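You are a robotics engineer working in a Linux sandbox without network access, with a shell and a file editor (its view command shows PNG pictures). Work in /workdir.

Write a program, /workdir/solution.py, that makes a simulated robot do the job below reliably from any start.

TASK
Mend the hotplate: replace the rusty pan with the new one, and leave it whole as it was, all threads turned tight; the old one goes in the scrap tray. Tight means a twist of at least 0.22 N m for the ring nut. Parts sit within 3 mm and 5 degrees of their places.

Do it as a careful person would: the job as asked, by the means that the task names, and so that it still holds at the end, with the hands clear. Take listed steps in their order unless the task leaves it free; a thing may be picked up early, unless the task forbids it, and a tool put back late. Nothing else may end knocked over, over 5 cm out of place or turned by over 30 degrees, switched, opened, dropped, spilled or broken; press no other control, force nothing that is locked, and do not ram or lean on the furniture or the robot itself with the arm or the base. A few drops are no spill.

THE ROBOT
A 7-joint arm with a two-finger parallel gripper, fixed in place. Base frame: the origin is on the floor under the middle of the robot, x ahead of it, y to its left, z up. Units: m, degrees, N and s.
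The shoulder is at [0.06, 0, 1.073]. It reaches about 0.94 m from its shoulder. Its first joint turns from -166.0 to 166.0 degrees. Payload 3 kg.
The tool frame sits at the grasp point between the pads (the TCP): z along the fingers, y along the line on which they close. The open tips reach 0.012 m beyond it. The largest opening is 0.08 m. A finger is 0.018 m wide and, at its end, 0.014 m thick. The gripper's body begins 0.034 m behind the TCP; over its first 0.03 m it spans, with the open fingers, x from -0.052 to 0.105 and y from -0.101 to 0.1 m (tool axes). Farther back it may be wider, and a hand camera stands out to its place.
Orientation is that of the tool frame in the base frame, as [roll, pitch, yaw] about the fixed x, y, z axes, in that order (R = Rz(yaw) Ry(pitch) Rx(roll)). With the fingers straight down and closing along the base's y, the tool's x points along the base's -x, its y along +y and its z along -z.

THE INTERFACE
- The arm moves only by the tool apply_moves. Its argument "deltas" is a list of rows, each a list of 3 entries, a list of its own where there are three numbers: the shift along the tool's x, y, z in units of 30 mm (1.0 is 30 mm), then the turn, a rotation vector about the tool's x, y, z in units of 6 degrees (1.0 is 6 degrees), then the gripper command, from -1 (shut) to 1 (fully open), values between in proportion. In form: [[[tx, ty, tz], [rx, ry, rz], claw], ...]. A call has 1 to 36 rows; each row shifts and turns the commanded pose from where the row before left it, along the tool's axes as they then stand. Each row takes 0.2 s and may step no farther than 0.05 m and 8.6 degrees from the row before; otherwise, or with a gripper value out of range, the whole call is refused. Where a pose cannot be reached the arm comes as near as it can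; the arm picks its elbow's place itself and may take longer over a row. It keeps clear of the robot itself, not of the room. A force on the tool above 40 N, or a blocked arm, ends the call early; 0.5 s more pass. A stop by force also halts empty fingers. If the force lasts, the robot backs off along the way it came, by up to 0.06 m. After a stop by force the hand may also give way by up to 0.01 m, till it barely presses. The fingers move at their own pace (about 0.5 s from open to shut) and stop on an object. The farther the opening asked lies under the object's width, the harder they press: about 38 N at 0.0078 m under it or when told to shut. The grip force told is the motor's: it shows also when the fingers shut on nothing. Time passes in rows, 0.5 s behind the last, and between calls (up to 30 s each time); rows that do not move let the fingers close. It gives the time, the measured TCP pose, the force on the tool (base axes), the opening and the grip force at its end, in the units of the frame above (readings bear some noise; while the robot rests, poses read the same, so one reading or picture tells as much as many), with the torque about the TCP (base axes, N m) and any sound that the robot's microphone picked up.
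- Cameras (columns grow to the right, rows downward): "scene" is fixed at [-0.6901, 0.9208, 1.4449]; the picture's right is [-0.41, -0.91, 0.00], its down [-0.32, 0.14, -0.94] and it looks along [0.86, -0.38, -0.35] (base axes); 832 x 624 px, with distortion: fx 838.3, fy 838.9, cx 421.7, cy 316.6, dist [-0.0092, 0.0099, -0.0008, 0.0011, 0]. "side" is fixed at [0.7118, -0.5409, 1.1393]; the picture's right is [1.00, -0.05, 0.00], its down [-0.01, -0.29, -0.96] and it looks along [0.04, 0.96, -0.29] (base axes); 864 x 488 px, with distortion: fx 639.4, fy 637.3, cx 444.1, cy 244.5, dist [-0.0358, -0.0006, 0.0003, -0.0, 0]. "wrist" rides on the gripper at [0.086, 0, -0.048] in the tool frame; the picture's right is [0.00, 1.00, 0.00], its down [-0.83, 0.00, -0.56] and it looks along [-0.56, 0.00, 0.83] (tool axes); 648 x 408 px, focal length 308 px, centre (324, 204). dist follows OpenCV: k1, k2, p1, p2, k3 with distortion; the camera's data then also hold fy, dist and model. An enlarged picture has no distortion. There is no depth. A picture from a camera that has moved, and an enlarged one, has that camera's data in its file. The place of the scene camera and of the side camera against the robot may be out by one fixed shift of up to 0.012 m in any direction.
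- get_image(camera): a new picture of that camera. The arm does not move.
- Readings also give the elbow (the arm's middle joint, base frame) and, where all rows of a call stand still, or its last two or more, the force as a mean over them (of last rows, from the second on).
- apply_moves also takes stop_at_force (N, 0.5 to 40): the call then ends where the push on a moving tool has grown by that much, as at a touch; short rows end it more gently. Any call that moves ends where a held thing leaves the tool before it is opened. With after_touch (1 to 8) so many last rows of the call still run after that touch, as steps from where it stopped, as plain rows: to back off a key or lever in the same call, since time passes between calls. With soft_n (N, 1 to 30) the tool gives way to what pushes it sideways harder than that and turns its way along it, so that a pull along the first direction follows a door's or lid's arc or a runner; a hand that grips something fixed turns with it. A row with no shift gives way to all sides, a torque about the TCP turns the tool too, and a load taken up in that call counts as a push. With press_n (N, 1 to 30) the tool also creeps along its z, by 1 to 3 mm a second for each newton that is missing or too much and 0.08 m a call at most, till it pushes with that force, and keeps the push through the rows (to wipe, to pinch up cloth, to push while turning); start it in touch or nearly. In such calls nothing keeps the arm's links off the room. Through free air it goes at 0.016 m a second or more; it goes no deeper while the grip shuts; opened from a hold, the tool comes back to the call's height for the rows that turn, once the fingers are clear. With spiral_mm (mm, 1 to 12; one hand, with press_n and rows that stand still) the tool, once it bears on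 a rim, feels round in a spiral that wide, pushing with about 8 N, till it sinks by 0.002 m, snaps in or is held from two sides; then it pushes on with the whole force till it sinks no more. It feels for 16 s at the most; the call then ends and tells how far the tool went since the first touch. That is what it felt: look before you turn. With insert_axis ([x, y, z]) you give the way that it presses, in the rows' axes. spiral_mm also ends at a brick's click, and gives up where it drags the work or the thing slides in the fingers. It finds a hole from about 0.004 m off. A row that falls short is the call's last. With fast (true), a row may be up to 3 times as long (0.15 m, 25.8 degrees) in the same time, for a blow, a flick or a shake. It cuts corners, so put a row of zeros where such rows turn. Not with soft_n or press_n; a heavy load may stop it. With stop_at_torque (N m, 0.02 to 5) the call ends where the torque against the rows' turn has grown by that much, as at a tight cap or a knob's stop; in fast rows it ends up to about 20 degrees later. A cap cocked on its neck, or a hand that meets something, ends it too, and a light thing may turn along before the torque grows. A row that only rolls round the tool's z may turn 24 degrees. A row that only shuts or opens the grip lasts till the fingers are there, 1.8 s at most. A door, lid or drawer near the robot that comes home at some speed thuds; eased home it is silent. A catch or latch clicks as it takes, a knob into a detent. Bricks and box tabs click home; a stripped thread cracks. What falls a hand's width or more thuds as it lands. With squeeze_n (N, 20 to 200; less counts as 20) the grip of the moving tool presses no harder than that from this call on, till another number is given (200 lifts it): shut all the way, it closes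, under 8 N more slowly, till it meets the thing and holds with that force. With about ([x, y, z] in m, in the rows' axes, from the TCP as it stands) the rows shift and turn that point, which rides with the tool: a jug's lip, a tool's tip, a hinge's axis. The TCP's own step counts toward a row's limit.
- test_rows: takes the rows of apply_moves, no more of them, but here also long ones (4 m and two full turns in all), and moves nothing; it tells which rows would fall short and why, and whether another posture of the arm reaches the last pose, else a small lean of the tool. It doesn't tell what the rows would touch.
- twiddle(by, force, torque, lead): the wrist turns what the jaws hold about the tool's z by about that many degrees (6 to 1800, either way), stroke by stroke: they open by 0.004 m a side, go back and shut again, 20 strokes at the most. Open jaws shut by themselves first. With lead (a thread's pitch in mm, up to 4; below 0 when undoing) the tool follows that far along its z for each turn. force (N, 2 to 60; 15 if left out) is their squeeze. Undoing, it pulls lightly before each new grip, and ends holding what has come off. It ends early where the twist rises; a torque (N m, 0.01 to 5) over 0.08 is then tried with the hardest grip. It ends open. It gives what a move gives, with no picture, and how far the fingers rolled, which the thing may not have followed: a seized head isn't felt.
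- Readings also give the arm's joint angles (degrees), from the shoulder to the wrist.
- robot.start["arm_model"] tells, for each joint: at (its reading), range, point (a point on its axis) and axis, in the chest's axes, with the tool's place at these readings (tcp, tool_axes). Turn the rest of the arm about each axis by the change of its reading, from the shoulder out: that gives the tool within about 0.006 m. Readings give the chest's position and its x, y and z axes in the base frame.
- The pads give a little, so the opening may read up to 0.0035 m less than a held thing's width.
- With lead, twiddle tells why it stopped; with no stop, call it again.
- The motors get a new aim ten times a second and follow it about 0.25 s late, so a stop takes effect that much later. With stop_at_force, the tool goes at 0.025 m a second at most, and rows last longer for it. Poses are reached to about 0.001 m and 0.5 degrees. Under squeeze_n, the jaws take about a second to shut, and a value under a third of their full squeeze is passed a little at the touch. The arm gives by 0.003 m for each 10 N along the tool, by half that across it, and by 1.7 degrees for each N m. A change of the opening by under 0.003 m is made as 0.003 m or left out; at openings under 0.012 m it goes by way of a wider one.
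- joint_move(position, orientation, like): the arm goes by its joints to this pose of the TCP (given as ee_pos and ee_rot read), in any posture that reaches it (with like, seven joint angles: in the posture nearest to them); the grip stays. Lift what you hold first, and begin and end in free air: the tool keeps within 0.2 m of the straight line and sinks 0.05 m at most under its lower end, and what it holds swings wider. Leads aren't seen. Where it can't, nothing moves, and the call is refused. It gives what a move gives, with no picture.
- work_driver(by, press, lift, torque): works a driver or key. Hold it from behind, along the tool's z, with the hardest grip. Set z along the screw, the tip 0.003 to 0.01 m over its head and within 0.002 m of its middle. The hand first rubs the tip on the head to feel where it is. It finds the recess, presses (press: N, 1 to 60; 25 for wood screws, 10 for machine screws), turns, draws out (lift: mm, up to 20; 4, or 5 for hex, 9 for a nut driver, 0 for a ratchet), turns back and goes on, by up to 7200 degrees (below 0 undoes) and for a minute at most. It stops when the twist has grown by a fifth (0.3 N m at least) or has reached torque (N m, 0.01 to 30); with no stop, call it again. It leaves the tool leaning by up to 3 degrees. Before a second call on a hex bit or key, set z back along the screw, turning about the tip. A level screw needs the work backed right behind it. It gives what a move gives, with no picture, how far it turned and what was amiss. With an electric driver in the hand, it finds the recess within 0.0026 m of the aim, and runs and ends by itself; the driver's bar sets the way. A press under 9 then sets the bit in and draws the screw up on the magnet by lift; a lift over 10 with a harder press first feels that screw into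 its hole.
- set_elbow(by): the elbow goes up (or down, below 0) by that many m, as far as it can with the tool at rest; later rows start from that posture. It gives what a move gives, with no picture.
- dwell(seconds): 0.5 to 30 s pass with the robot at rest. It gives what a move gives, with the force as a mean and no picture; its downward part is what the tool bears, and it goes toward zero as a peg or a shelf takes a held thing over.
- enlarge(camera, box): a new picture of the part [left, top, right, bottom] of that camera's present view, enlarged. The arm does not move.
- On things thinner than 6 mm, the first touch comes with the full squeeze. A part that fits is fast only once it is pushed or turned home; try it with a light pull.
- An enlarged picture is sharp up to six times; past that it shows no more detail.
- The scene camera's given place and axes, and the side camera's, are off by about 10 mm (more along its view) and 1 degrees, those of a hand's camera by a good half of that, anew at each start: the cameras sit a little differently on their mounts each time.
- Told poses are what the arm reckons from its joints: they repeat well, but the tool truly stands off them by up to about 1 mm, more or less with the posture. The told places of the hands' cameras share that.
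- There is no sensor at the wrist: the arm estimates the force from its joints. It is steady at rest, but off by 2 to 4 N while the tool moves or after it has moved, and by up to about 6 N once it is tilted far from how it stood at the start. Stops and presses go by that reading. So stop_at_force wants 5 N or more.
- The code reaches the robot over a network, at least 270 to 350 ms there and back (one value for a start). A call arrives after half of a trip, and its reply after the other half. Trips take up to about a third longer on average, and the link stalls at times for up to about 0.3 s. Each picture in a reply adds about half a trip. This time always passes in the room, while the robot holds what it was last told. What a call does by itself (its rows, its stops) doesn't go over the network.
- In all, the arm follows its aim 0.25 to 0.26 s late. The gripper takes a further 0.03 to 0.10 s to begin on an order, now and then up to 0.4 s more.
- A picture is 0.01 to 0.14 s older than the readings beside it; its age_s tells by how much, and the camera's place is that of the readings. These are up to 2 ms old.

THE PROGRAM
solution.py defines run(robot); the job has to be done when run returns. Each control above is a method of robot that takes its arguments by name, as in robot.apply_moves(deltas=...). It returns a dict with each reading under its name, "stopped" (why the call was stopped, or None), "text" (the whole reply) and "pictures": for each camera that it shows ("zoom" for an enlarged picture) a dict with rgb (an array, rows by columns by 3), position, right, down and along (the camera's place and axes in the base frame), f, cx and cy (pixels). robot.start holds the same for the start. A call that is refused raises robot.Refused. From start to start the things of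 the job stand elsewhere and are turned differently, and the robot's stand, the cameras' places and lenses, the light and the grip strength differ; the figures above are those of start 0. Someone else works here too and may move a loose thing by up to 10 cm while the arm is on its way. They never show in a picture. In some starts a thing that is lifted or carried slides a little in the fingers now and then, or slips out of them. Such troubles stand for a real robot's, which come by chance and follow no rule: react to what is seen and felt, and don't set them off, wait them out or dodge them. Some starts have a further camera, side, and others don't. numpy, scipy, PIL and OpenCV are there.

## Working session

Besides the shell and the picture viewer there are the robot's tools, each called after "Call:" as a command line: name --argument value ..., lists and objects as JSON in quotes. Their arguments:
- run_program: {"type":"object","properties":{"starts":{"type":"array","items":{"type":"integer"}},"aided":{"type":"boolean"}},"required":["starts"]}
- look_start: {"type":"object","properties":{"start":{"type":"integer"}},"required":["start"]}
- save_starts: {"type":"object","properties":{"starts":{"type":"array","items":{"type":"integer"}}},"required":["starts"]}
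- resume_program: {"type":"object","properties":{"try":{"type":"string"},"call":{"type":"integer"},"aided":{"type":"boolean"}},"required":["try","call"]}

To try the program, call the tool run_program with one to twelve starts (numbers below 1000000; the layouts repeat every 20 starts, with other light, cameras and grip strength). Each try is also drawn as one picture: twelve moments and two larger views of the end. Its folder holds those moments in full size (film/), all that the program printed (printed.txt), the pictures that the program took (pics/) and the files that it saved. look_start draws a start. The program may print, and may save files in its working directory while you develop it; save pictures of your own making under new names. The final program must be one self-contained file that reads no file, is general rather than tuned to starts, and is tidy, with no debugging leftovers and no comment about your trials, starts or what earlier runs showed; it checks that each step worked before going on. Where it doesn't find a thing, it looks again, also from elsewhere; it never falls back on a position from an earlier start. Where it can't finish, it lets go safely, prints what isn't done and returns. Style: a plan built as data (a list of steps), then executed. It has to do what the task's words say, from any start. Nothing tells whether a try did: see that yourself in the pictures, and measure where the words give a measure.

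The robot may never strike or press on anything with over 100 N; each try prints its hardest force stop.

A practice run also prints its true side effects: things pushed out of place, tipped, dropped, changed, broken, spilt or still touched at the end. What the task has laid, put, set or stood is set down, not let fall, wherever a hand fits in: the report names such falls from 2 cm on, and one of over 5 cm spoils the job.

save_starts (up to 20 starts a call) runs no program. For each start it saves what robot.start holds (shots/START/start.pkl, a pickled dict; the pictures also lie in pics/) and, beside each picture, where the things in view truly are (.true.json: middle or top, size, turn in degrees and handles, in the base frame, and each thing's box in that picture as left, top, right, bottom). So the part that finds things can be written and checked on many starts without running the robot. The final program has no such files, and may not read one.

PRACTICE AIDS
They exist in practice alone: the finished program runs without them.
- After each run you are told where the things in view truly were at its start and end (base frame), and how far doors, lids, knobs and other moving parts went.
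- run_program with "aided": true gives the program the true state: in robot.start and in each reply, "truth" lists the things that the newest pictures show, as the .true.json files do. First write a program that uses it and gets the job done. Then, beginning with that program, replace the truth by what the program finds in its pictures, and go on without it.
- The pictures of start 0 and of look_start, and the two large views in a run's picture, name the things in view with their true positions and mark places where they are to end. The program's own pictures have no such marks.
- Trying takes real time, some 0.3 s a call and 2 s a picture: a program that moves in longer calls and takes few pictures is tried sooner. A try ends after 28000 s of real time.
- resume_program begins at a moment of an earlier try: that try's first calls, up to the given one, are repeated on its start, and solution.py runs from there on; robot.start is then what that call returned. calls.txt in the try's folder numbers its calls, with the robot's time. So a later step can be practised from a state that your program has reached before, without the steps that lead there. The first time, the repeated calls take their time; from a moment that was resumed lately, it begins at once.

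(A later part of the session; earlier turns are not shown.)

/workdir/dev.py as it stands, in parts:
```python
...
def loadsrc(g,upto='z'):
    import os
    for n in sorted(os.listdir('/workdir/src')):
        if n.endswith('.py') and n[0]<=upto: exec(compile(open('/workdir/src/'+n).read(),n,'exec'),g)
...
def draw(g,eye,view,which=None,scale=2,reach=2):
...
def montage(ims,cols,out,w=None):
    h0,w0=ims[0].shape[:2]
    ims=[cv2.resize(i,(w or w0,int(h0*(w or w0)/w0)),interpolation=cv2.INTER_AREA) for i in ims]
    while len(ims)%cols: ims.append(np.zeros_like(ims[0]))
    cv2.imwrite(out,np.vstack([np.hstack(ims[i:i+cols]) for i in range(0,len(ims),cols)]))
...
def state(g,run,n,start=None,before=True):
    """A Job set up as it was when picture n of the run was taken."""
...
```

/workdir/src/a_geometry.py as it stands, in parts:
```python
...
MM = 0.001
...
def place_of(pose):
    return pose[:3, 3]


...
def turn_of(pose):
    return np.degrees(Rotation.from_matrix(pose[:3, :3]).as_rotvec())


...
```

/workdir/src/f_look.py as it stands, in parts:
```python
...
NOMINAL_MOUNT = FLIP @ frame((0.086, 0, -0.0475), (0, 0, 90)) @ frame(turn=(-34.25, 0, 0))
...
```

```bash
cd /workdir; grep -h survey runs/038*/log.txt | sed 's/  */ /g' | cut -c1-200; awk '$1>100 && $1<420' runs/038_start240/log.txt | grep -v glance | sed 's/  */ /g' | cut -c1-150 | head -48
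```

```text
 64.9 survey: gains [103.6 105.3 106.1] mount [-4.4 0.5 -0.4] body at [569.9 303.2 779. ] tilt 0.0 ERR [ 0.9 1.2 -14. ] board at [585.8 309.7 741.5] tilt 0.0 table [597. 179.]
 66.7 survey: gains [117.7 114.3 112.7] mount [-6. 2.2 4.8] body at [696.2 394.5 778.7] tilt 0.0 ERR [ 1.2 0.5 -14.3] board at [668.7 369.2 741.2] tilt 0.0 table [595. 179.]
 62.6 survey: gains [121.7 117.5 115.9] mount [ 0.9 -1.2 1.8] body at [608.4 281.8 778.4] tilt 0.0 ERR [ 0.4 0.8 -14.6] board at [602.9 298.1 740.9] tilt 0.0 table [595. 181.]
 66.2 survey: gains [114.1 102.7 97.1] mount [2. 3.3 8.4] body at [625.7 426.6 778.2] tilt 0.0 ERR [ 0.7 1.6 -14.8] board at [600.6 374.6 740.7] tilt 0.0 table [595. 181.]
 65.4 survey: gains [75. 77.5 80.5] mount [-13.5 0.1 6.9] body at [666.4 306.6 780.4] tilt 0.0 ERR [ -2.6 -3.4 -12.6] board at [709.3 334.2 742.9] tilt 0.0 table [598. 184.]
 65.1 survey: gains [78.4 86. 90.3] mount [0.3 0.5 0.2] body at [651.9 402.8 778.1] tilt 0.0 ERR [ -0.1 0.8 -14.9] board at [612. 374.5 740.6] tilt 0.0 table [597. 186.]
 65.1 survey: gains [89.9 89.2 89.3] mount [-4.6 2.7 5.3] body at [536.5 332.7 778.2] tilt 0.0 ERR [ 0.5 0.7 -14.8] board at [509.3 312.4 740.7] tilt 0.0 table [596. 177.]
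 90.9 survey: gains [93. 97.8 81.2] mount [-1.3 -1. 1.5] body at [661.4 322.3 779.4] tilt 0.0 ERR [ 1.4 0.3 -13.6] board at [630.6 272.5 741.9] tilt 0.0 table [596. 180.]
 109.0 slanted 0.75 at [816.1 155.3 771.3] tilt 176.3 ERR [-0.9 -1.7 15.3]
 109.0 v16 examine new pan True flat 0.67 at [817.4 154.9 757.1] tilt 0.0 ERR [ 0.4 -2.1 1.1] cpu 3
 117.4 STEP[52] set_aside pot grate
 124.8 v18 follow hotplate score 0.89 shown 0.53 at [664.9 309. 780.9] tilt 0.0 ERR [ -4.1 -1. -12.1]
 124.8 v18 follow pot grate score 0.95 shown 0.93 at [665.1 308.9 846.5] tilt 0.0 ERR [-4.9 -2.1 2.5]
 130.2 gripped at tilt 0 roll -33 off [-0.3 0.6 0.2]
 133.7 taken gap 7.9 force 34.3
 143.6 v19 held pot grate True score 0.96 shown 0.72 at [397.8 677.2 804.5] tilt 0.6 ERR [ 1.8 -4.8 2.5] changed [ 0.2 -2.2 -0.8] 0.4
 143.6 lined up tilt 0 roll 28 droop 0.0
 149.0 let go, off [0.6 0.1 0.4]
 154.7 v20 follow pot grate score 0.95 shown 1.00 at [397.4 676.5 771.3] tilt 0.0 ERR [ 1.4 -4.5 2.3]
 163.5 STEP[77] set_aside burner cap
 171.8 v22 follow hotplate score 0.71 shown 0.80 at [666.5 307.2 780.9] tilt 0.0 ERR [ -2.5 -2.8 -12.1]
 171.8 v22 follow burner cap score 0.94 shown 1.00 at [666.8 307.2 852.6] tilt 0.0 ERR [-3.2 -3.8 2.6]
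 176.9 gripped at tilt 0 roll -1 off [0.1 0.1 0.5]
 181.3 taken gap 54.6 force 34.0
 191.0 v23 held burner cap True score 0.93 shown 0.91 at [242.2 618.2 780.1] tilt 0.7 ERR [-3.8 -3.8 3.1] changed [ 0.2 -2. 0.1] 0.6
 191.0 lined up tilt 1 roll -59 droop 0.0
 196.4 let go, off [-0.4 -0.2 0.9]
 202.1 v24 follow burner cap score 0.98 shown 1.00 at [241.2 619.6 745.2] tilt 0.0 ERR [-3.8 -3.4 2.2]
 211.2 STEP[101] set_aside flame crown
 219.3 v26 follow hotplate score 0.76 shown 0.89 at [666.5 306.8 781.3] tilt 0.0 ERR [ -2.5 -3.2 -11.7]
 219.3 v26 follow flame crown score 0.92 shown 0.92 at [667. 306. 842.] tilt 0.0 ERR [-4. -4. 3.]
 224.6 gripped at tilt 0 roll -1 off [-0.1 0.1 0.2]
 228.6 taken gap 53.6 force 34.1
 231.8 stop[110] apply_moves stopped in row 11: the held thing left the tool; the [-0.2 -0.6 0.5] gap 0.0
 231.8 TROUBLE in line_up the arm was stopped on its way
 233.1 heard thud, thud
 233.1 v26 LOSE flame crown
 252.9 slanted 0.17 at [396.9 765.7 760.4] tilt 85.7 ERR [-847.1 2868.7 733.4]
 252.9 v29 examine flame crown False flat 0.00 at [396.9 765.7 760.4] tilt 85.7 ERR [-847.1 2868.7 733.4] cpu 2
 269.6 slanted 0.41 at [505.2 567.2 767.9] tilt 69.1 ERR [-738.8 2670.2 740.9]
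 269.6 v31 examine flame crown False flat 0.10 at [505.2 567.2 767.9] tilt 69.1 ERR [-738.8 2670.2 740.9] cpu 2
 291.4 slanted 0.35 at [317.1 725.2 761.5] tilt 103.7 ERR [-926.9 2828.2 734.5]
 291.4 v34 examine flame crown False flat 0.04 at [317.1 725.2 761.5] tilt 103.7 ERR [-926.9 2828.2 734.5] cpu 2
 319.0 slanted 0.65 at [599.9 423.9 771.2] tilt 94.4 ERR [-644.1 2526.9 744.2]
 319.0 v36 examine flame crown False flat 0.24 at [599.9 423.9 771.2] tilt 94.4 ERR [-644.1 2526.9 744.2] cpu 4
 348.7 slanted 0.53 at [646.8 375.1 824.2] tilt 57.6 ERR [-597.2 2478.1 797.2]
 348.7 v39 examine flame crown False flat 0.29 at [646.8 375.1 824.2] tilt 57.6 ERR [-597.2 2478.1 797.2] cpu 3
 366.9 slanted 0.00 at [553. 333.1 770.1] tilt 86.1 ERR [-691. 2436.1 743.1]
 366.9 v41 examine flame crown False flat 0.27 at [547.3 336.5 758.9] tilt 0.0 ERR [-696.7 2439.5 731.9] cpu 2
 395.1 slanted 0.17 at [321.3 645.8 755.6] tilt 98.9 ERR [-922.7 2748.8 728.6]
 395.1 v44 examine flame crown False flat 0.09 at [347. 651.2 747. ] tilt 0.0 ERR [-897. 2754.2 720. ] cpu 2
```

```bash
cd /workdir; LIM=8 python odd.py 038_start276 038_start20 038_start21 038_start22 038_start23 038_start25 038_start26 | cut -c1-150; grep -n -m3 -B6 -A3 'TROUBLE' runs/038_start240/log.txt | sed 's/  */ /g' | cut -c1-150 | head -24
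```

```text
== 038_start202
 544.1 slanted 0.81 at [567.7 303.9 819.5] tilt 0.2 ERR [-0.3 0.9 0.5]
 740.6 v51 LOSE flame crown
 740.6 TROUBLE in take the flame crown did not come up with the fingers
 762.6 v54 examine flame crown True flat 0.88 at [792.6 285.3 757.6] tilt 0.0 ERR [-0.4 0.3 0.6] cpu 0
== 038_start217
 875.2 stop[369] apply_moves stopped in row 4: the held thing left the tool; the [ 0.2 0.4 -1. ] gap 0.0
 875.2 TROUBLE in line_up the arm was stopped on its way
 876.5 v63 LOSE pot grate
 895.5 v66 examine pot grate True flat 0.95 at [338.5 659.7 769. ] tilt 0.0 ERR [ 0.5 -0.3 0. ] cpu 1
== 038_start227
 518.1 TROUBLE in put the new pan does not go down into its place
 781.4 stop[345] apply_moves stopped in row 4: the held thing left the tool; the [ 2.4 1.4 -1.4] gap 0.0
 781.4 heard thud
 781.4 TROUBLE in line_up the arm was stopped on its way
 782.7 v57 LOSE burner cap
 802.8 v60 examine burner cap True flat 0.98 at [683.7 71. 754.6] tilt 0.0 ERR [ 0.7 -1. -0.4] cpu 0
 825.7 stop[368] apply_moves stopped in row 4: the held thing left the tool; the [ 2.7 -1.6 -3.5] gap 0.0
 825.7 heard thud
== 038_start233
 138.9 stop[63] apply_moves stopped in row 1: the held thing left the tool; the [ 1. -0.4 -1.6] gap 0.0
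 138.9 heard thud
 138.9 TROUBLE in line_up the arm was stopped on its way
 140.4 v18 LOSE pot grate
 159.3 v21 examine pot grate True flat 0.95 at [266. 685. 768.6] tilt 0.0 ERR [ 0. 0. -0.4] cpu 1
 187.0 stop[85] apply_moves stopped in row 11: the held thing left the tool; the [-1. 0.7 -2.1] gap 0.0
 187.0 heard thud
 187.0 TROUBLE in line_up the arm was stopped on its way
== 038_start258
== 038_start261
== 038_start276
 24.0 stop[11] apply_moves stopped in row 3: the force on the tool passed its l [-0.2 -0.4 1.2] gap 0.08
 24.0 TROUBLE in look the arm was stopped on its way
26- 211.2 STEP[101] set_aside flame crown
27- 219.3 v26 follow hotplate score 0.76 shown 0.89 at [666.5 306.8 781.3] tilt 0.0 ERR [ -2.5 -3.2 -11.7]
28- 219.3 v26 follow flame crown score 0.92 shown 0.92 at [667. 306. 842.] tilt 0.0 ERR [-4. -4. 3.]
29- 224.6 gripped at tilt 0 roll -1 off [-0.1 0.1 0.2]
30- 228.6 taken gap 53.6 force 34.1
31- 231.8 stop[110] apply_moves stopped in row 11: the held thing left the tool; the [-0.2 -0.6 0.5] gap 0.0
32: 231.8 TROUBLE in line_up the arm was stopped on its way
33- 233.1 heard thud, thud
34- 233.1 v26 LOSE flame crown
35- 252.9 slanted 0.17 at [396.9 765.7 760.4] tilt 85.7 ERR [-847.1 2868.7 733.4]
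--
53- 468.6 slanted 0.55 at [642.4 454.4 770.4] tilt 56.9 ERR [-601.6 2557.4 743.4]
54- 468.6 v51 examine flame crown False flat 0.31 at [642.4 454.4 770.4] tilt 56.9 ERR [-601.6 2557.4 743.4] cpu 4
55- 491.8 slanted 0.55 at [359.3 904.8 767. ] tilt 42.9 ERR [-884.7 3007.8 740. ]
56- 491.8 v54 examine flame crown False flat 0.29 at [359.3 904.8 767. ] tilt 42.9 ERR [-884.7 3007.8 740. ] cpu 2
57- 511.4 slanted 0.28 at [487.3 441.7 776.1] tilt 45.5 ERR [-756.7 2544.7 749.1]
58- 511.4 v56 examine flame crown False flat 0.07 at [487.3 441.7 776.1] tilt 45.5 ERR [-756.7 2544.7 749.1] cpu 2
59: 511.4 TROUBLE in take_stock the flame crown is nowhere to be seen
60- 536.7 slanted 0.19 at [398. 765.3 762.5] tilt 87.2 ERR [-846. 2868.3 735.5]
61- 536.7 v59 examine flame crown False flat 0.00 at [398. 765.3 762.5] tilt 87.2 ERR [-846. 2868.3 735.5] cpu 1
62- 552.3 slanted 0.41 at [503.9 553.2 770.4] tilt 86.1 ERR [-740.1 2656.2 743.4]
--
78- 738.4 slanted 0.56 at [641.8 454.4 771.8] tilt 57.0 ERR [-602.2 2557.4 744.8]
79- 738.4 v81 examine flame crown False flat 0.33 at [641.8 454.4 771.8] tilt 57.0 ERR [-602.2 2557.4 744.8] cpu 4
```

```bash
cd /workdir; export OMP_NUM_THREADS=1 OPENBLAS_NUM_THREADS=1; head -14 runs/038_start276/calls.txt | tr '\n' ';'; echo; cat > t20.py <<'E'
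from dev import *
loadsrc(globals())
np.set_printoptions(precision=1,suppress=True,linewidth=200)
ims=[]
for run,ns in (('038_start276',(2,3,4,5,6,7)),('038_start240',(2,3,4,5,6,7,8,9))):
  for n in ns:
    J,d,N=state(globals(),'runs/'+run,n); b=J.bench
    print(run,n,d['call'],'hand',place_of(d['hand'])/MM,'mount',(place_of(J.eye.mount)-place_of(NOMINAL_MOUNT))/MM,turn_of(inv(NOMINAL_MOUNT)@J.eye.mount),'grate',b.grate.pose is not None and b.grate.middle/MM)
    if (run[-3:],n) in (('276',3),('276',4),('276',5),('240',3),('240',4),('240',9)): ims.append(draw(globals(),J.eye,J.view,scale=1))
montage(ims,3,'/tmp/a.png',560)
E
python t20.py
```

```text
1 1.3 s dwell;2 2.4 s apply_moves;3 6.9 s apply_moves;4 8.3 s dwell;5 8.7 s get_image;6 11.4 s dwell;7 11.7 s get_image;8 20.0 s apply_moves;9 21.4 s dwell;10 21.7 s get_image;11 24.0 s apply_moves;12 25.4 s dwell;13 26.6 s apply_moves;14 30.6 s apply_moves;
038_start276 2 7 hand [ 134.9  413.1 1253.2] mount [-0.6 -1.8  2.6] [-0.   0.2 -0.3] grate False
038_start276 3 10 hand [684.  298.9 930.9] mount [-0.6 -1.8  2.6] [-0.   0.2 -0.3] grate [737.9 322.8 757.7]
038_start276 4 16 hand [ 433.1  191.  1251.8] mount [-0.6 -1.8  2.6] [-0.   0.2 -0.3] grate [707.3 341.5 737.1]
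038_start276 5 18 hand [ 433.1  191.  1251.8] mount [-0.6 -1.7  2.5] [-0.   0.1 -0.3] grate [707.3 341.5 737.1]
038_start276 6 21 hand [ 606.4  296.1 1007.3] mount [-0.6 -1.7  2.5] [-0.   0.1 -0.3] grate [659.1 324.5 836.7]
038_start276 7 24 hand [635.8 311.8 964.7] mount [-0.6 -1.7  2.5] [-0.   0.1 -0.3] grate [659.9 323.5 843.6]
038_start240 2 7 hand [ 415.7  221.9 1252.7] mount [-13.3   1.1   7. ] [ 0.1 -0.1  0.9] grate False
038_start240 3 10 hand [ 628.8  282.6 1010.3] mount [-13.3   1.1   7. ] [ 0.1 -0.1  0.9] grate [670.5 304.6 844.2]
038_start240 4 13 hand [654.9 299.5 963.1] mount [-13.3   1.1   7. ] [ 0.1 -0.1  0.9] grate [667.  306.  846.4]
038_start240 5 16 hand [659.4 316.4 963.3] mount [-13.3   1.1   7. ] [ 0.1 -0.1  0.9] grate [667.  306.  846.4]
038_start240 6 19 hand [622.4 283.  951.7] mount [-13.3   1.1   7. ] [ 0.1 -0.1  0.9] grate [667.  306.  846.4]
038_start240 7 22 hand [703.4 302.7 957. ] mount [-13.3   1.1   7. ] [ 0.1 -0.1  0.9] grate [667.  306.  846.4]
038_start240 8 25 hand [680.8 307.9 963. ] mount [-13.3   1.1   7. ] [ 0.1 -0.1  0.9] grate [667.  306.  846.4]
038_start240 9 28 hand [ 377.8  319.  1149.4] mount [-13.5   0.1   6.9] [-0.   0.3  0.8] grate [666.3 306.6 845.9]
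```

View /tmp/a.png

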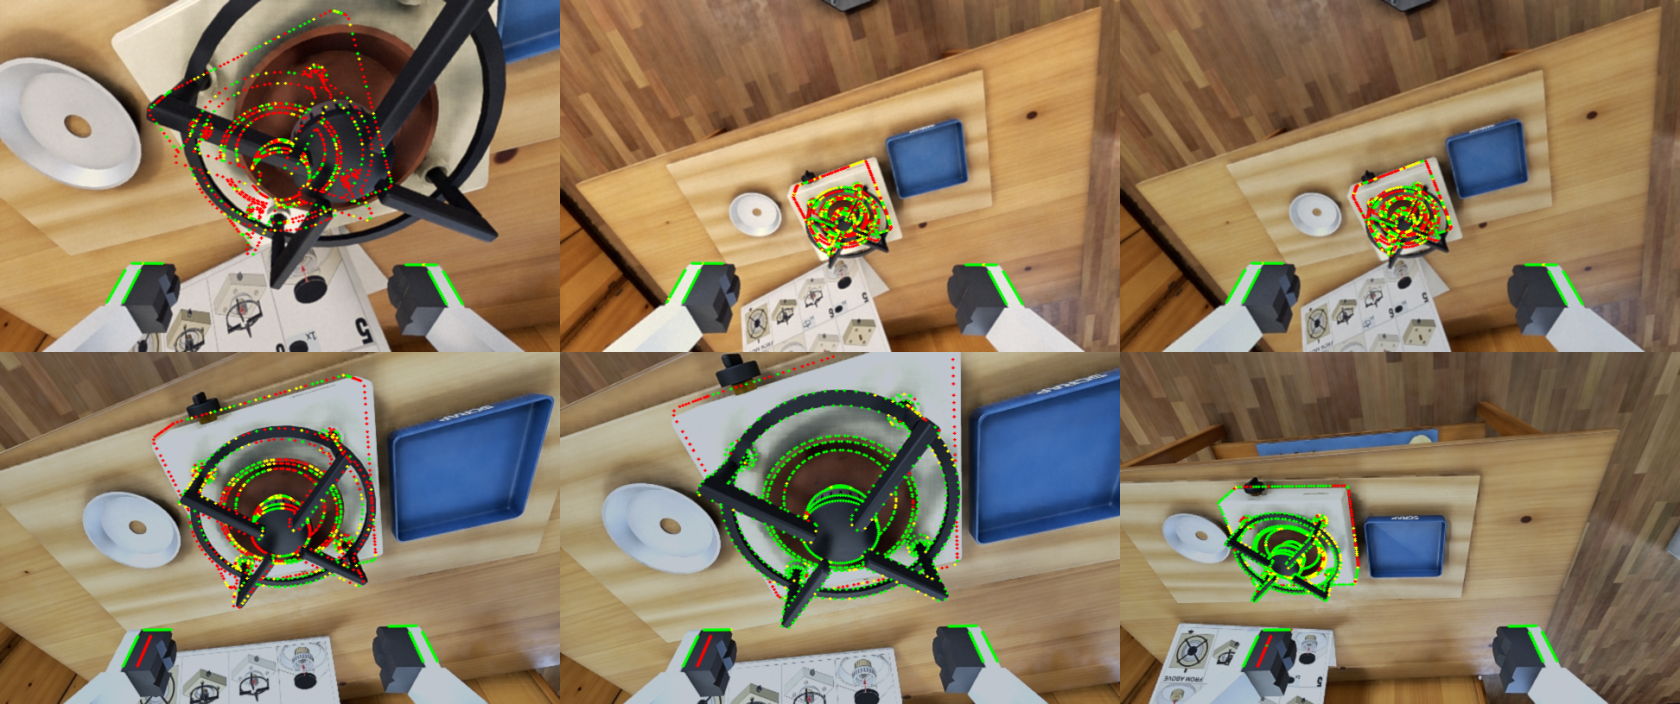

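```bash
cd /workdir; ls; ls src; wc -l src/*; cat mk.sh
```

```text
aided
ba.pkl
ba.py
ba0.py
ba2.py
ba3.py
chk.py
col.py
dev.py
devlog.py
drops.py
ed.py
lib0.py
mk.sh
mka.sh
mkres.py
mont.py
mounts
mounts.pkl
odd.py
old
ortho.py
pics
runs
shots
show.py
solution.py
src
start0
summ.py
t1.py
t10.py
t11.py
t12.py
t13.py
t14.py
t15.py
t16.py
t17.py
t18.py
t19.py
t2.py
t20.py
t3.py
t4.py
t5.py
t6.py
t7.py
t8.py
t9.py
tile.py
truth.py
a_geometry.py
b_shapes.py
b_things.py
c_vision.py
d_arm.py
e_bench.py
f_look.py
g_job.py
  111 src/a_geometry.py
   96 src/b_shapes.py
  114 src/b_things.py
  242 src/c_vision.py
  101 src/d_arm.py
  224 src/e_bench.py
  317 src/f_look.py
  231 src/g_job.py
 1436 total
cd /workdir
if [ "$1" = final ]; then cat src/*.py > solution.py; else cat src/*.py devlog.py $1 > solution.py; fi
python -c "import solution" && wc -l solution.py
```

```bash
cd /workdir; cat src/a_geometry.py src/b_shapes.py src/b_things.py
```

```text
"""Mends the hotplate: strips the burner, scraps the rusty pan, fits the new one, builds it all up again.

Everything is found with the hand camera, by fitting the outlines of the things' shapes to its pictures.
Poses are 4 x 4 matrices in the base frame. A thing's own frame sits under its middle, with z up.
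The hand's frame is the tool frame turned over: z runs up the fingers, and the camera stands at -x.
"""
import collections
import contextlib
import copy
import functools
import itertools

import cv2
import numpy as np
from numpy.linalg import inv, norm
from scipy.spatial.transform import Rotation

MM = 0.001
UP = np.array([0.0, 0.0, 1.0])


# ------------------------------------------------------------------------------------------ frames

def frame(position=(0, 0, 0), turn=(0, 0, 0)):
    """A pose from a position and a rotation vector in degrees."""
    pose = np.eye(4)
    pose[:3, :3] = Rotation.from_rotvec(np.radians(turn)).as_matrix()
    pose[:3, 3] = position
    return pose


def upright(position=(0, 0, 0), yaw=0.0):
    return frame(position, (0, 0, yaw))


def raised(pose, height):
    return frame(height * UP) @ pose


def transform(pose, points):
    return points @ pose[:3, :3].T + pose[:3, 3]


def place_of(pose):
    return pose[:3, 3]


def yaw_of(pose):
    return np.degrees(np.arctan2(pose[1, 0] - pose[0, 1], pose[0, 0] + pose[1, 1]))


def turn_of(pose):
    return np.degrees(Rotation.from_matrix(pose[:3, :3]).as_rotvec())


def lean_of(pose):
    """The turn that is left of a pose once its yaw is taken out."""
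    return turn_of(upright(yaw=-yaw_of(pose)) @ pose)


def tilt_of(pose):
    return np.degrees(np.arccos(np.clip(pose[2, 2], -1, 1)))


def turned(pose, turn, about):
    """The pose, turned by a rotation vector in degrees about a point."""
    return frame(about, turn) @ frame(-np.asarray(about)) @ pose


def apart(first, second):
    """The distance between two points, seen from above."""
    return norm((first - second)[..., :2], axis=-1)


def near(first, second, distance, angle):
    """Whether two poses lie within this distance and angle of each other."""
    return norm(place_of(first) - place_of(second)) < distance and norm(turn_of(inv(first) @ second)) < angle


def heading(yaw):
    return np.array([np.cos(np.radians(yaw)), np.sin(np.radians(yaw)), 0.0])


def bearing(vector):
    return np.degrees(np.arctan2(vector[1], vector[0]))


def wrapped(angle, period=360.0):
    return (angle + period / 2) % period - period / 2


def unit(vectors):
    return vectors / np.maximum(norm(vectors, axis=-1, keepdims=True), 1e-12)


def lattice(*axes):
    """All combinations of the values on the axes, one to a row."""
    return np.stack(np.meshgrid(*axes, indexing="ij"), axis=-1).reshape(-1, len(axes))


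def around(half, step):
    """Values a step apart from -half to half."""
    count = int(round(half / step))
    return step * np.arange(-count, count + 1)


def nearby(sideways, step, upward=0):
    """Shifts a step apart, as far as given to each side and up and down; all three in mm."""
    return MM * lattice(around(sideways, step), around(sideways, step), around(upward, step))


# ------------------------------------------------------------------------------------------ shapes

class Sweep:
    """A profile of (radius, height) in mm, from the underside outward and up, swept round z.

    A hollow profile is a closed loop; another one is shut at both ends. stretch draws the circles out
    to rounded rectangles. creases are the numbers of the profile's points that show as lines.
    """

    def __init__(self, profile, creases=(), hollow=False, stretch=(0, 0), at=(0, 0, 0), yaw=0, sides=32):
        angle = (np.arange(sides) + 0.5) * 2 * np.pi / sides
        spokes = np.stack([np.cos(angle), np.sin(angle), 0 * angle], axis=1) / np.cos(np.pi / sides / 1.2)
        rings = [np.sign(spokes) * (*stretch, 0) + radius * spokes + height * UP for radius, height in profile]
        ends = (rings[-1], rings[0]) if hollow else (rings[0] * UP, rings[-1] * UP)
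        self.rings = transform(upright(yaw=yaw), MM * (np.array([ends[0], *rings, ends[1]]) + at))
        self.creases = np.isin(np.arange(len(profile)), creases)


class Shape:
    """The triangles of some sweeps, points along their edges, and spots on the first sweep's surface.

    The points lie spacing mm apart. lines, in mm, stand in for the edges where only these are well defined.
    """

    def __init__(self, sweeps, spacing=2.5, lines=()):
        triangles, edges = [], []
        for sweep in sweeps:
            ring, beside = sweep.rings, np.roll(sweep.rings, -1, axis=1)
            normal = unit(np.cross(beside[:-1] - ring[1:], beside[1:] - ring[:-1]))
            triangles += [np.stack(corners, axis=2).reshape(-1, 3, 3)
                          for corners in ((ring[:-1], beside[:-1], beside[1:]), (ring[:-1], beside[1:], ring[1:]))]
            crease = np.broadcast_to(sweep.creases[:, None, None], ring[1:-1].shape)
            edges += [np.stack(edge, axis=2).reshape(-1, 5, 3) for edge in (
                (ring[1:-1], beside[1:-1], normal[:-1], normal[1:], crease),
                (ring[2:], ring[1:-1], np.roll(normal[1:], 1, axis=1), normal[1:], 0 * normal[1:]))]
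        if lines:
            edges = [[(MM * np.array(start), MM * np.array(end), UP, UP, np.ones(3)) for start, end in lines]]
        self.triangles = np.concatenate(triangles)
        start, end, first, second, crease = np.concatenate(edges).transpose(1, 0, 2)
        convex = np.sum(np.cross(second, first) * unit(end - start), axis=1) > 0.01
        counts = np.ceil(norm(end - start, axis=1) / spacing / MM).astype(int) * (convex | (crease[:, 0] > 0))
        edge = np.repeat(np.arange(len(counts)), counts)
        share = np.concatenate([(np.arange(count) + 0.5) / count for count in counts if count])
        self.points = start[edge] + share[:, None] * (end - start)[edge]
        self.tangents = unit(end - start)[edge]
        self.normals = np.stack([first[edge], second[edge]])
        self.crease = crease[edge, 0] > 0
        skin = np.concatenate(triangles[:2])
        a, b, c = skin.transpose(1, 0, 2)
        areas, chance = np.cross(b - a, c - a), np.random.default_rng(0)
        faces = chance.choice(len(areas), 300, p=norm(areas, axis=1) / norm(areas, axis=1).sum())
        self.spots = np.einsum("nk,nkj->nj", chance.dirichlet((2, 2, 2), len(faces)), skin[faces])
        self.spot_normals = unit(areas[faces])

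    def contour(self, eye):
        """Which edge points lie on the silhouette or on a crease that faces the eye."""
        first, second = np.sum(self.normals * (eye - self.points), axis=2) > 0
        return (first != second) | (self.crease & first)

    def face(self, eye):
        """Which spots of the surface face the eye squarely."""
        return np.sum(self.spot_normals * unit(eye - self.spots), axis=1) > 0.45


QUARTERS = (0, 90, 180, 270)
PAN_SHAPE = Shape([Sweep([(11.8, 0), (49.9, 0), (63, 18), (59.3, 18), (48.4, 3), (11.8, 3)], (2, 3, 4, 5), True, sides=48)])
NUT_SHAPE = Shape([Sweep([(11.4, 0), (18.4, 0), (19.1, 1), (19.1, 15), (18.4, 16.3), (11.4, 16.3)], (1, 4, 5), True)], 1.5)
CROWN_SHAPE = Shape([Sweep([(11.6, 1), (17, 0), (17, 5), (27, 5), (27, 20), (19.9, 20), (18.7, 12), (11.6, 12)],
                           (1, 3, 4, 5, 7), True)], 2)
CAP_SHAPE = Shape([Sweep([(17, 0), (17, 6.8), (28, 6.8), (28, 14.6), (10, 16)], (0, 2, 3))], 2)
GRATE_SHAPE = Shape(
    [Sweep([(83.8, 22.7), (91.5, 22.7), (91.5, 27.9), (83.8, 27.9)], (), True, sides=48)]
    + [Sweep([(2.5, -0.5), (4.9, 3), (4.9, 55)], at=(88, 0, 0), yaw=yaw, sides=12) for yaw in QUARTERS]
    + [Sweep([(0, 54.2), (0, 67.4)], stretch=(36.1, 3.65), at=(56.9, 0, 0), yaw=yaw, sides=4) for yaw in QUARTERS])
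BODY_SHAPE = Shape(
    [Sweep([(6.5, 4), (6.5, 59.4), (2.9, 63)], stretch=(98.45, 93.45), sides=12),
     Sweep([(11, 63), (11, 89.8), (9.6, 93.2), (6.8, 93.2)], (2, 3))]
    + [Sweep([(7.75, 63), (10.5, 63), (10.5, 71), (7.75, 71)], (2, 3), True, at=(88, 0, 0), yaw=yaw + 45, sides=16)
       for yaw in QUARTERS])
TRAY_SHAPE = Shape([Sweep([(9.2, 3), (10, 24), (6.9, 24), (6.9, 4)], stretch=(69.9, 64.9), sides=16)])
BOARD_SHAPE = Shape([Sweep([(0, 0), (0, 11.5)], (1,), stretch=(360, 165), sides=4)], 5)


def fingers_shape(gap):
    """The two fingers, whose dark pads show sharp seams against their white backs."""
    half = gap / MM / 2
    return Shape(
        [Sweep([(0, -9), (0, 8)], stretch=(8.8, 4.7), at=(0, side * (half + 4.7), 0), sides=4) for side in (-1, 1)]
        + [Sweep([(0, -9), (0, 8), (9, 34)], stretch=(8.8, 2.5), at=(0, side * (half + 11.9), 0), sides=4) for side in (-1, 1)], 0.5,
        [((-8.8, side * (half + y), -7), (-8.8, side * (half + y), 5)) for side in (-1, 1) for y in (9.4, 14.35)]
        + [((-9.5, side * (half + 2), -9), (-9.5, side * (half + 13), -9)) for side in (-1, 1)])


def finger_backs(gap):
    """Points on the fingers' white backs, on the side toward the camera."""
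    return MM * lattice([-8.8], np.outer((-1, 1), gap / MM / 2 + np.array([14, 16, 18])).ravel(), (14, 16, 18, 20))


# ------------------------------------------------------------------------------------------ things

# A colour is made of shades; a shade is a range each for log(red / green), log(blue / green) and the brightness.
DARK = (((-0.25, 0.2), (-0.25, 0.3), (0, 90)),)
DARK_ON_WOOD = (*DARK, ((-0.25, 0.36), (-0.5, 0.3), (0, 65)))
STEEL = (((-0.2, 0.1), (-0.13, 0.22), (70, 400)),)
DULL_STEEL = (*STEEL, ((-0.2, 0.26), (-0.28, 0.22), (40, 120)))
CREAM = (((-0.08, 0.11), (-0.28, 0.02), (70, 400)),)
RUST = (((0.37, 0.9), (-0.6, -0.08), (15, 200)),)
BRASS = (((-0.1, 1.2), (-3.0, -0.62), (25, 400)), ((-0.15, 0.08), (-3.0, -0.1), (170, 400)))
BLUE = (((-1.2, -0.15), (0.2, 1.2), (25, 400)),)
WOOD = (((0.03, 0.36), (-0.62, -0.13), (110, 400)),)
FINGER_WHITE = np.array([190, 197, 205])


class Thing:
    """Something on the bench; its pose is None till it is found.

    Its bulk is a block of this size with rounded corners, in mm. A hollow one has only a wall and a floor,
    and may flare toward its rim. period is the turn after which it looks the same; round things have none.
    """

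    def __init__(self, name, size, corner=0.0, shape=None, colour=None, period=None, wall=None, flare=0.0):
        self.name, self.shape, self.colour, self.period, self.pose = name, shape, colour, period, None
        self.half, self.height, self.corner = MM * np.array(size[:2]) / 2, MM * size[2], MM * corner
        self.wall, self.flare = wall and MM * wall, flare

    @property
    def middle(self):
        return transform(self.pose, self.height / 2 * UP)

    @property
    def top(self):
        return self.middle[2] + self.height / 2 * abs(self.pose[2, 2]) + self.half[0] * norm(self.pose[2, :2])

    @property
    def floor(self):
        """The height at which another thing rests on or in this one."""
        return self.pose[2, 3] + self.wall if self.wall else self.top

    def lowest(self, pose):
        """The height of the thing's lowest point, were it at this pose."""
        return transform(pose, self.shape.points)[:, 2].min()

    def turned_like(self, pose, other):
        """Of the poses in which the thing looks as it does in this one, the one most like the other."""
        yaw = yaw_of(inv(pose) @ other)
        return pose @ upright(yaw=yaw - wrapped(yaw, self.period) if self.period else yaw)

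    def beyond(self, local):
        excess = abs(local[..., :2]) - self.half + self.corner
        return norm(np.maximum(excess, 0), axis=-1) + np.minimum(excess.max(axis=-1), 0) - self.corner

    def outside(self, points):
        """How far the points lie outside the block, seen from above."""
        return self.beyond(transform(inv(upright(self.middle, yaw_of(self.pose))), points))

    def clearance(self, points, upward):
        """How far the points keep from the thing; heights are known better, so they count upward times as much."""
        local = transform(inv(self.pose), points)
        under_rim = self.height - local[..., 2]
        sideways = self.beyond(local) + self.flare * np.clip(under_rim, 0, self.height)
        if self.wall:
            sideways = np.maximum(sideways, np.minimum(-sideways - self.wall, upward * (local[..., 2] - self.wall)))
        return np.maximum(sideways, upward * np.maximum(-under_rim, -local[..., 2]))


class Part(Thing):
    """A thing that the hand moves.

    seat is its height in mm over the hotplate's foot, and entry the length of its way down into that seat.
    grips are poses of the hand in its frame, each with a bonus. width is the opening in mm that holds it,
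    and opening the one that takes it in.
    """

    def __init__(self, name, diameter, height, shape, colour, seat, entry, grips, width, opening, **build):
        super().__init__(name, (diameter, diameter, height), diameter / 2, shape, colour, **build)
        self.seat, self.entry, self.grips, self.width, self.opening = MM * seat, MM * entry, grips, MM * width, MM * opening
        self.wide = diameter > 2 * opening


WALL_SLANT = 36.0
WALL_PINCH = frame((0, 0, -7.5 * MM))
LEAN_WORTH = 0.6 * MM


def round_grips(band, rise):
    """Grips across a round part's band at this height, the TCP standing rise mm back from it.

    The hand leans about the line between its pads, or takes a shallow hold, only where it has to.
    """
    return [(upright(band * MM * UP, yaw) @ frame(turn=(0, lean, 0)) @ frame((rise + more) * MM * UP),
             -2 * LEAN_WORTH * abs(lean) - 2 * MM * more)
            for lean in around(108, 12) for more in (0, 4 * np.cos(np.radians(2 * lean))) for yaw in range(0, 360, 15)]


def wall_grips():
    """Pinches of a pan's slanting wall, the hand leaning outward; the nearer to the slant the better."""
    return [(upright(yaw=yaw) @ frame(MM * np.array([58.6, 0, 14.5]), (0, lean, 0)) @ upright(yaw=side) @ inv(WALL_PINCH),
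             LEAN_WORTH * lean) for lean in (31, 22, 14, 6) for yaw in range(0, 360, 15) for side in (90, -90)]


def arm_grips():
    """Grips of the grate by one of its four arms, near the middle."""
    return [(upright(yaw=yaw) @ frame(MM * np.array([-36, 0, 62.5]), (0, lean, 0)) @ upright(yaw=side),
             -2 * LEAN_WORTH * abs(lean) - 15 * MM * (side != 0))
            for lean in around(24, 12) for yaw in QUARTERS for side in (0, 180)]


def given(hold, angle):
    """The hold of a part after it has swung by this angle in the fingers, toward lying square to them."""
    return turned(hold, min(angle, tilt_of(hold)) * unit(np.cross(hold[:3, 2], UP)), place_of(WALL_PINCH))
```

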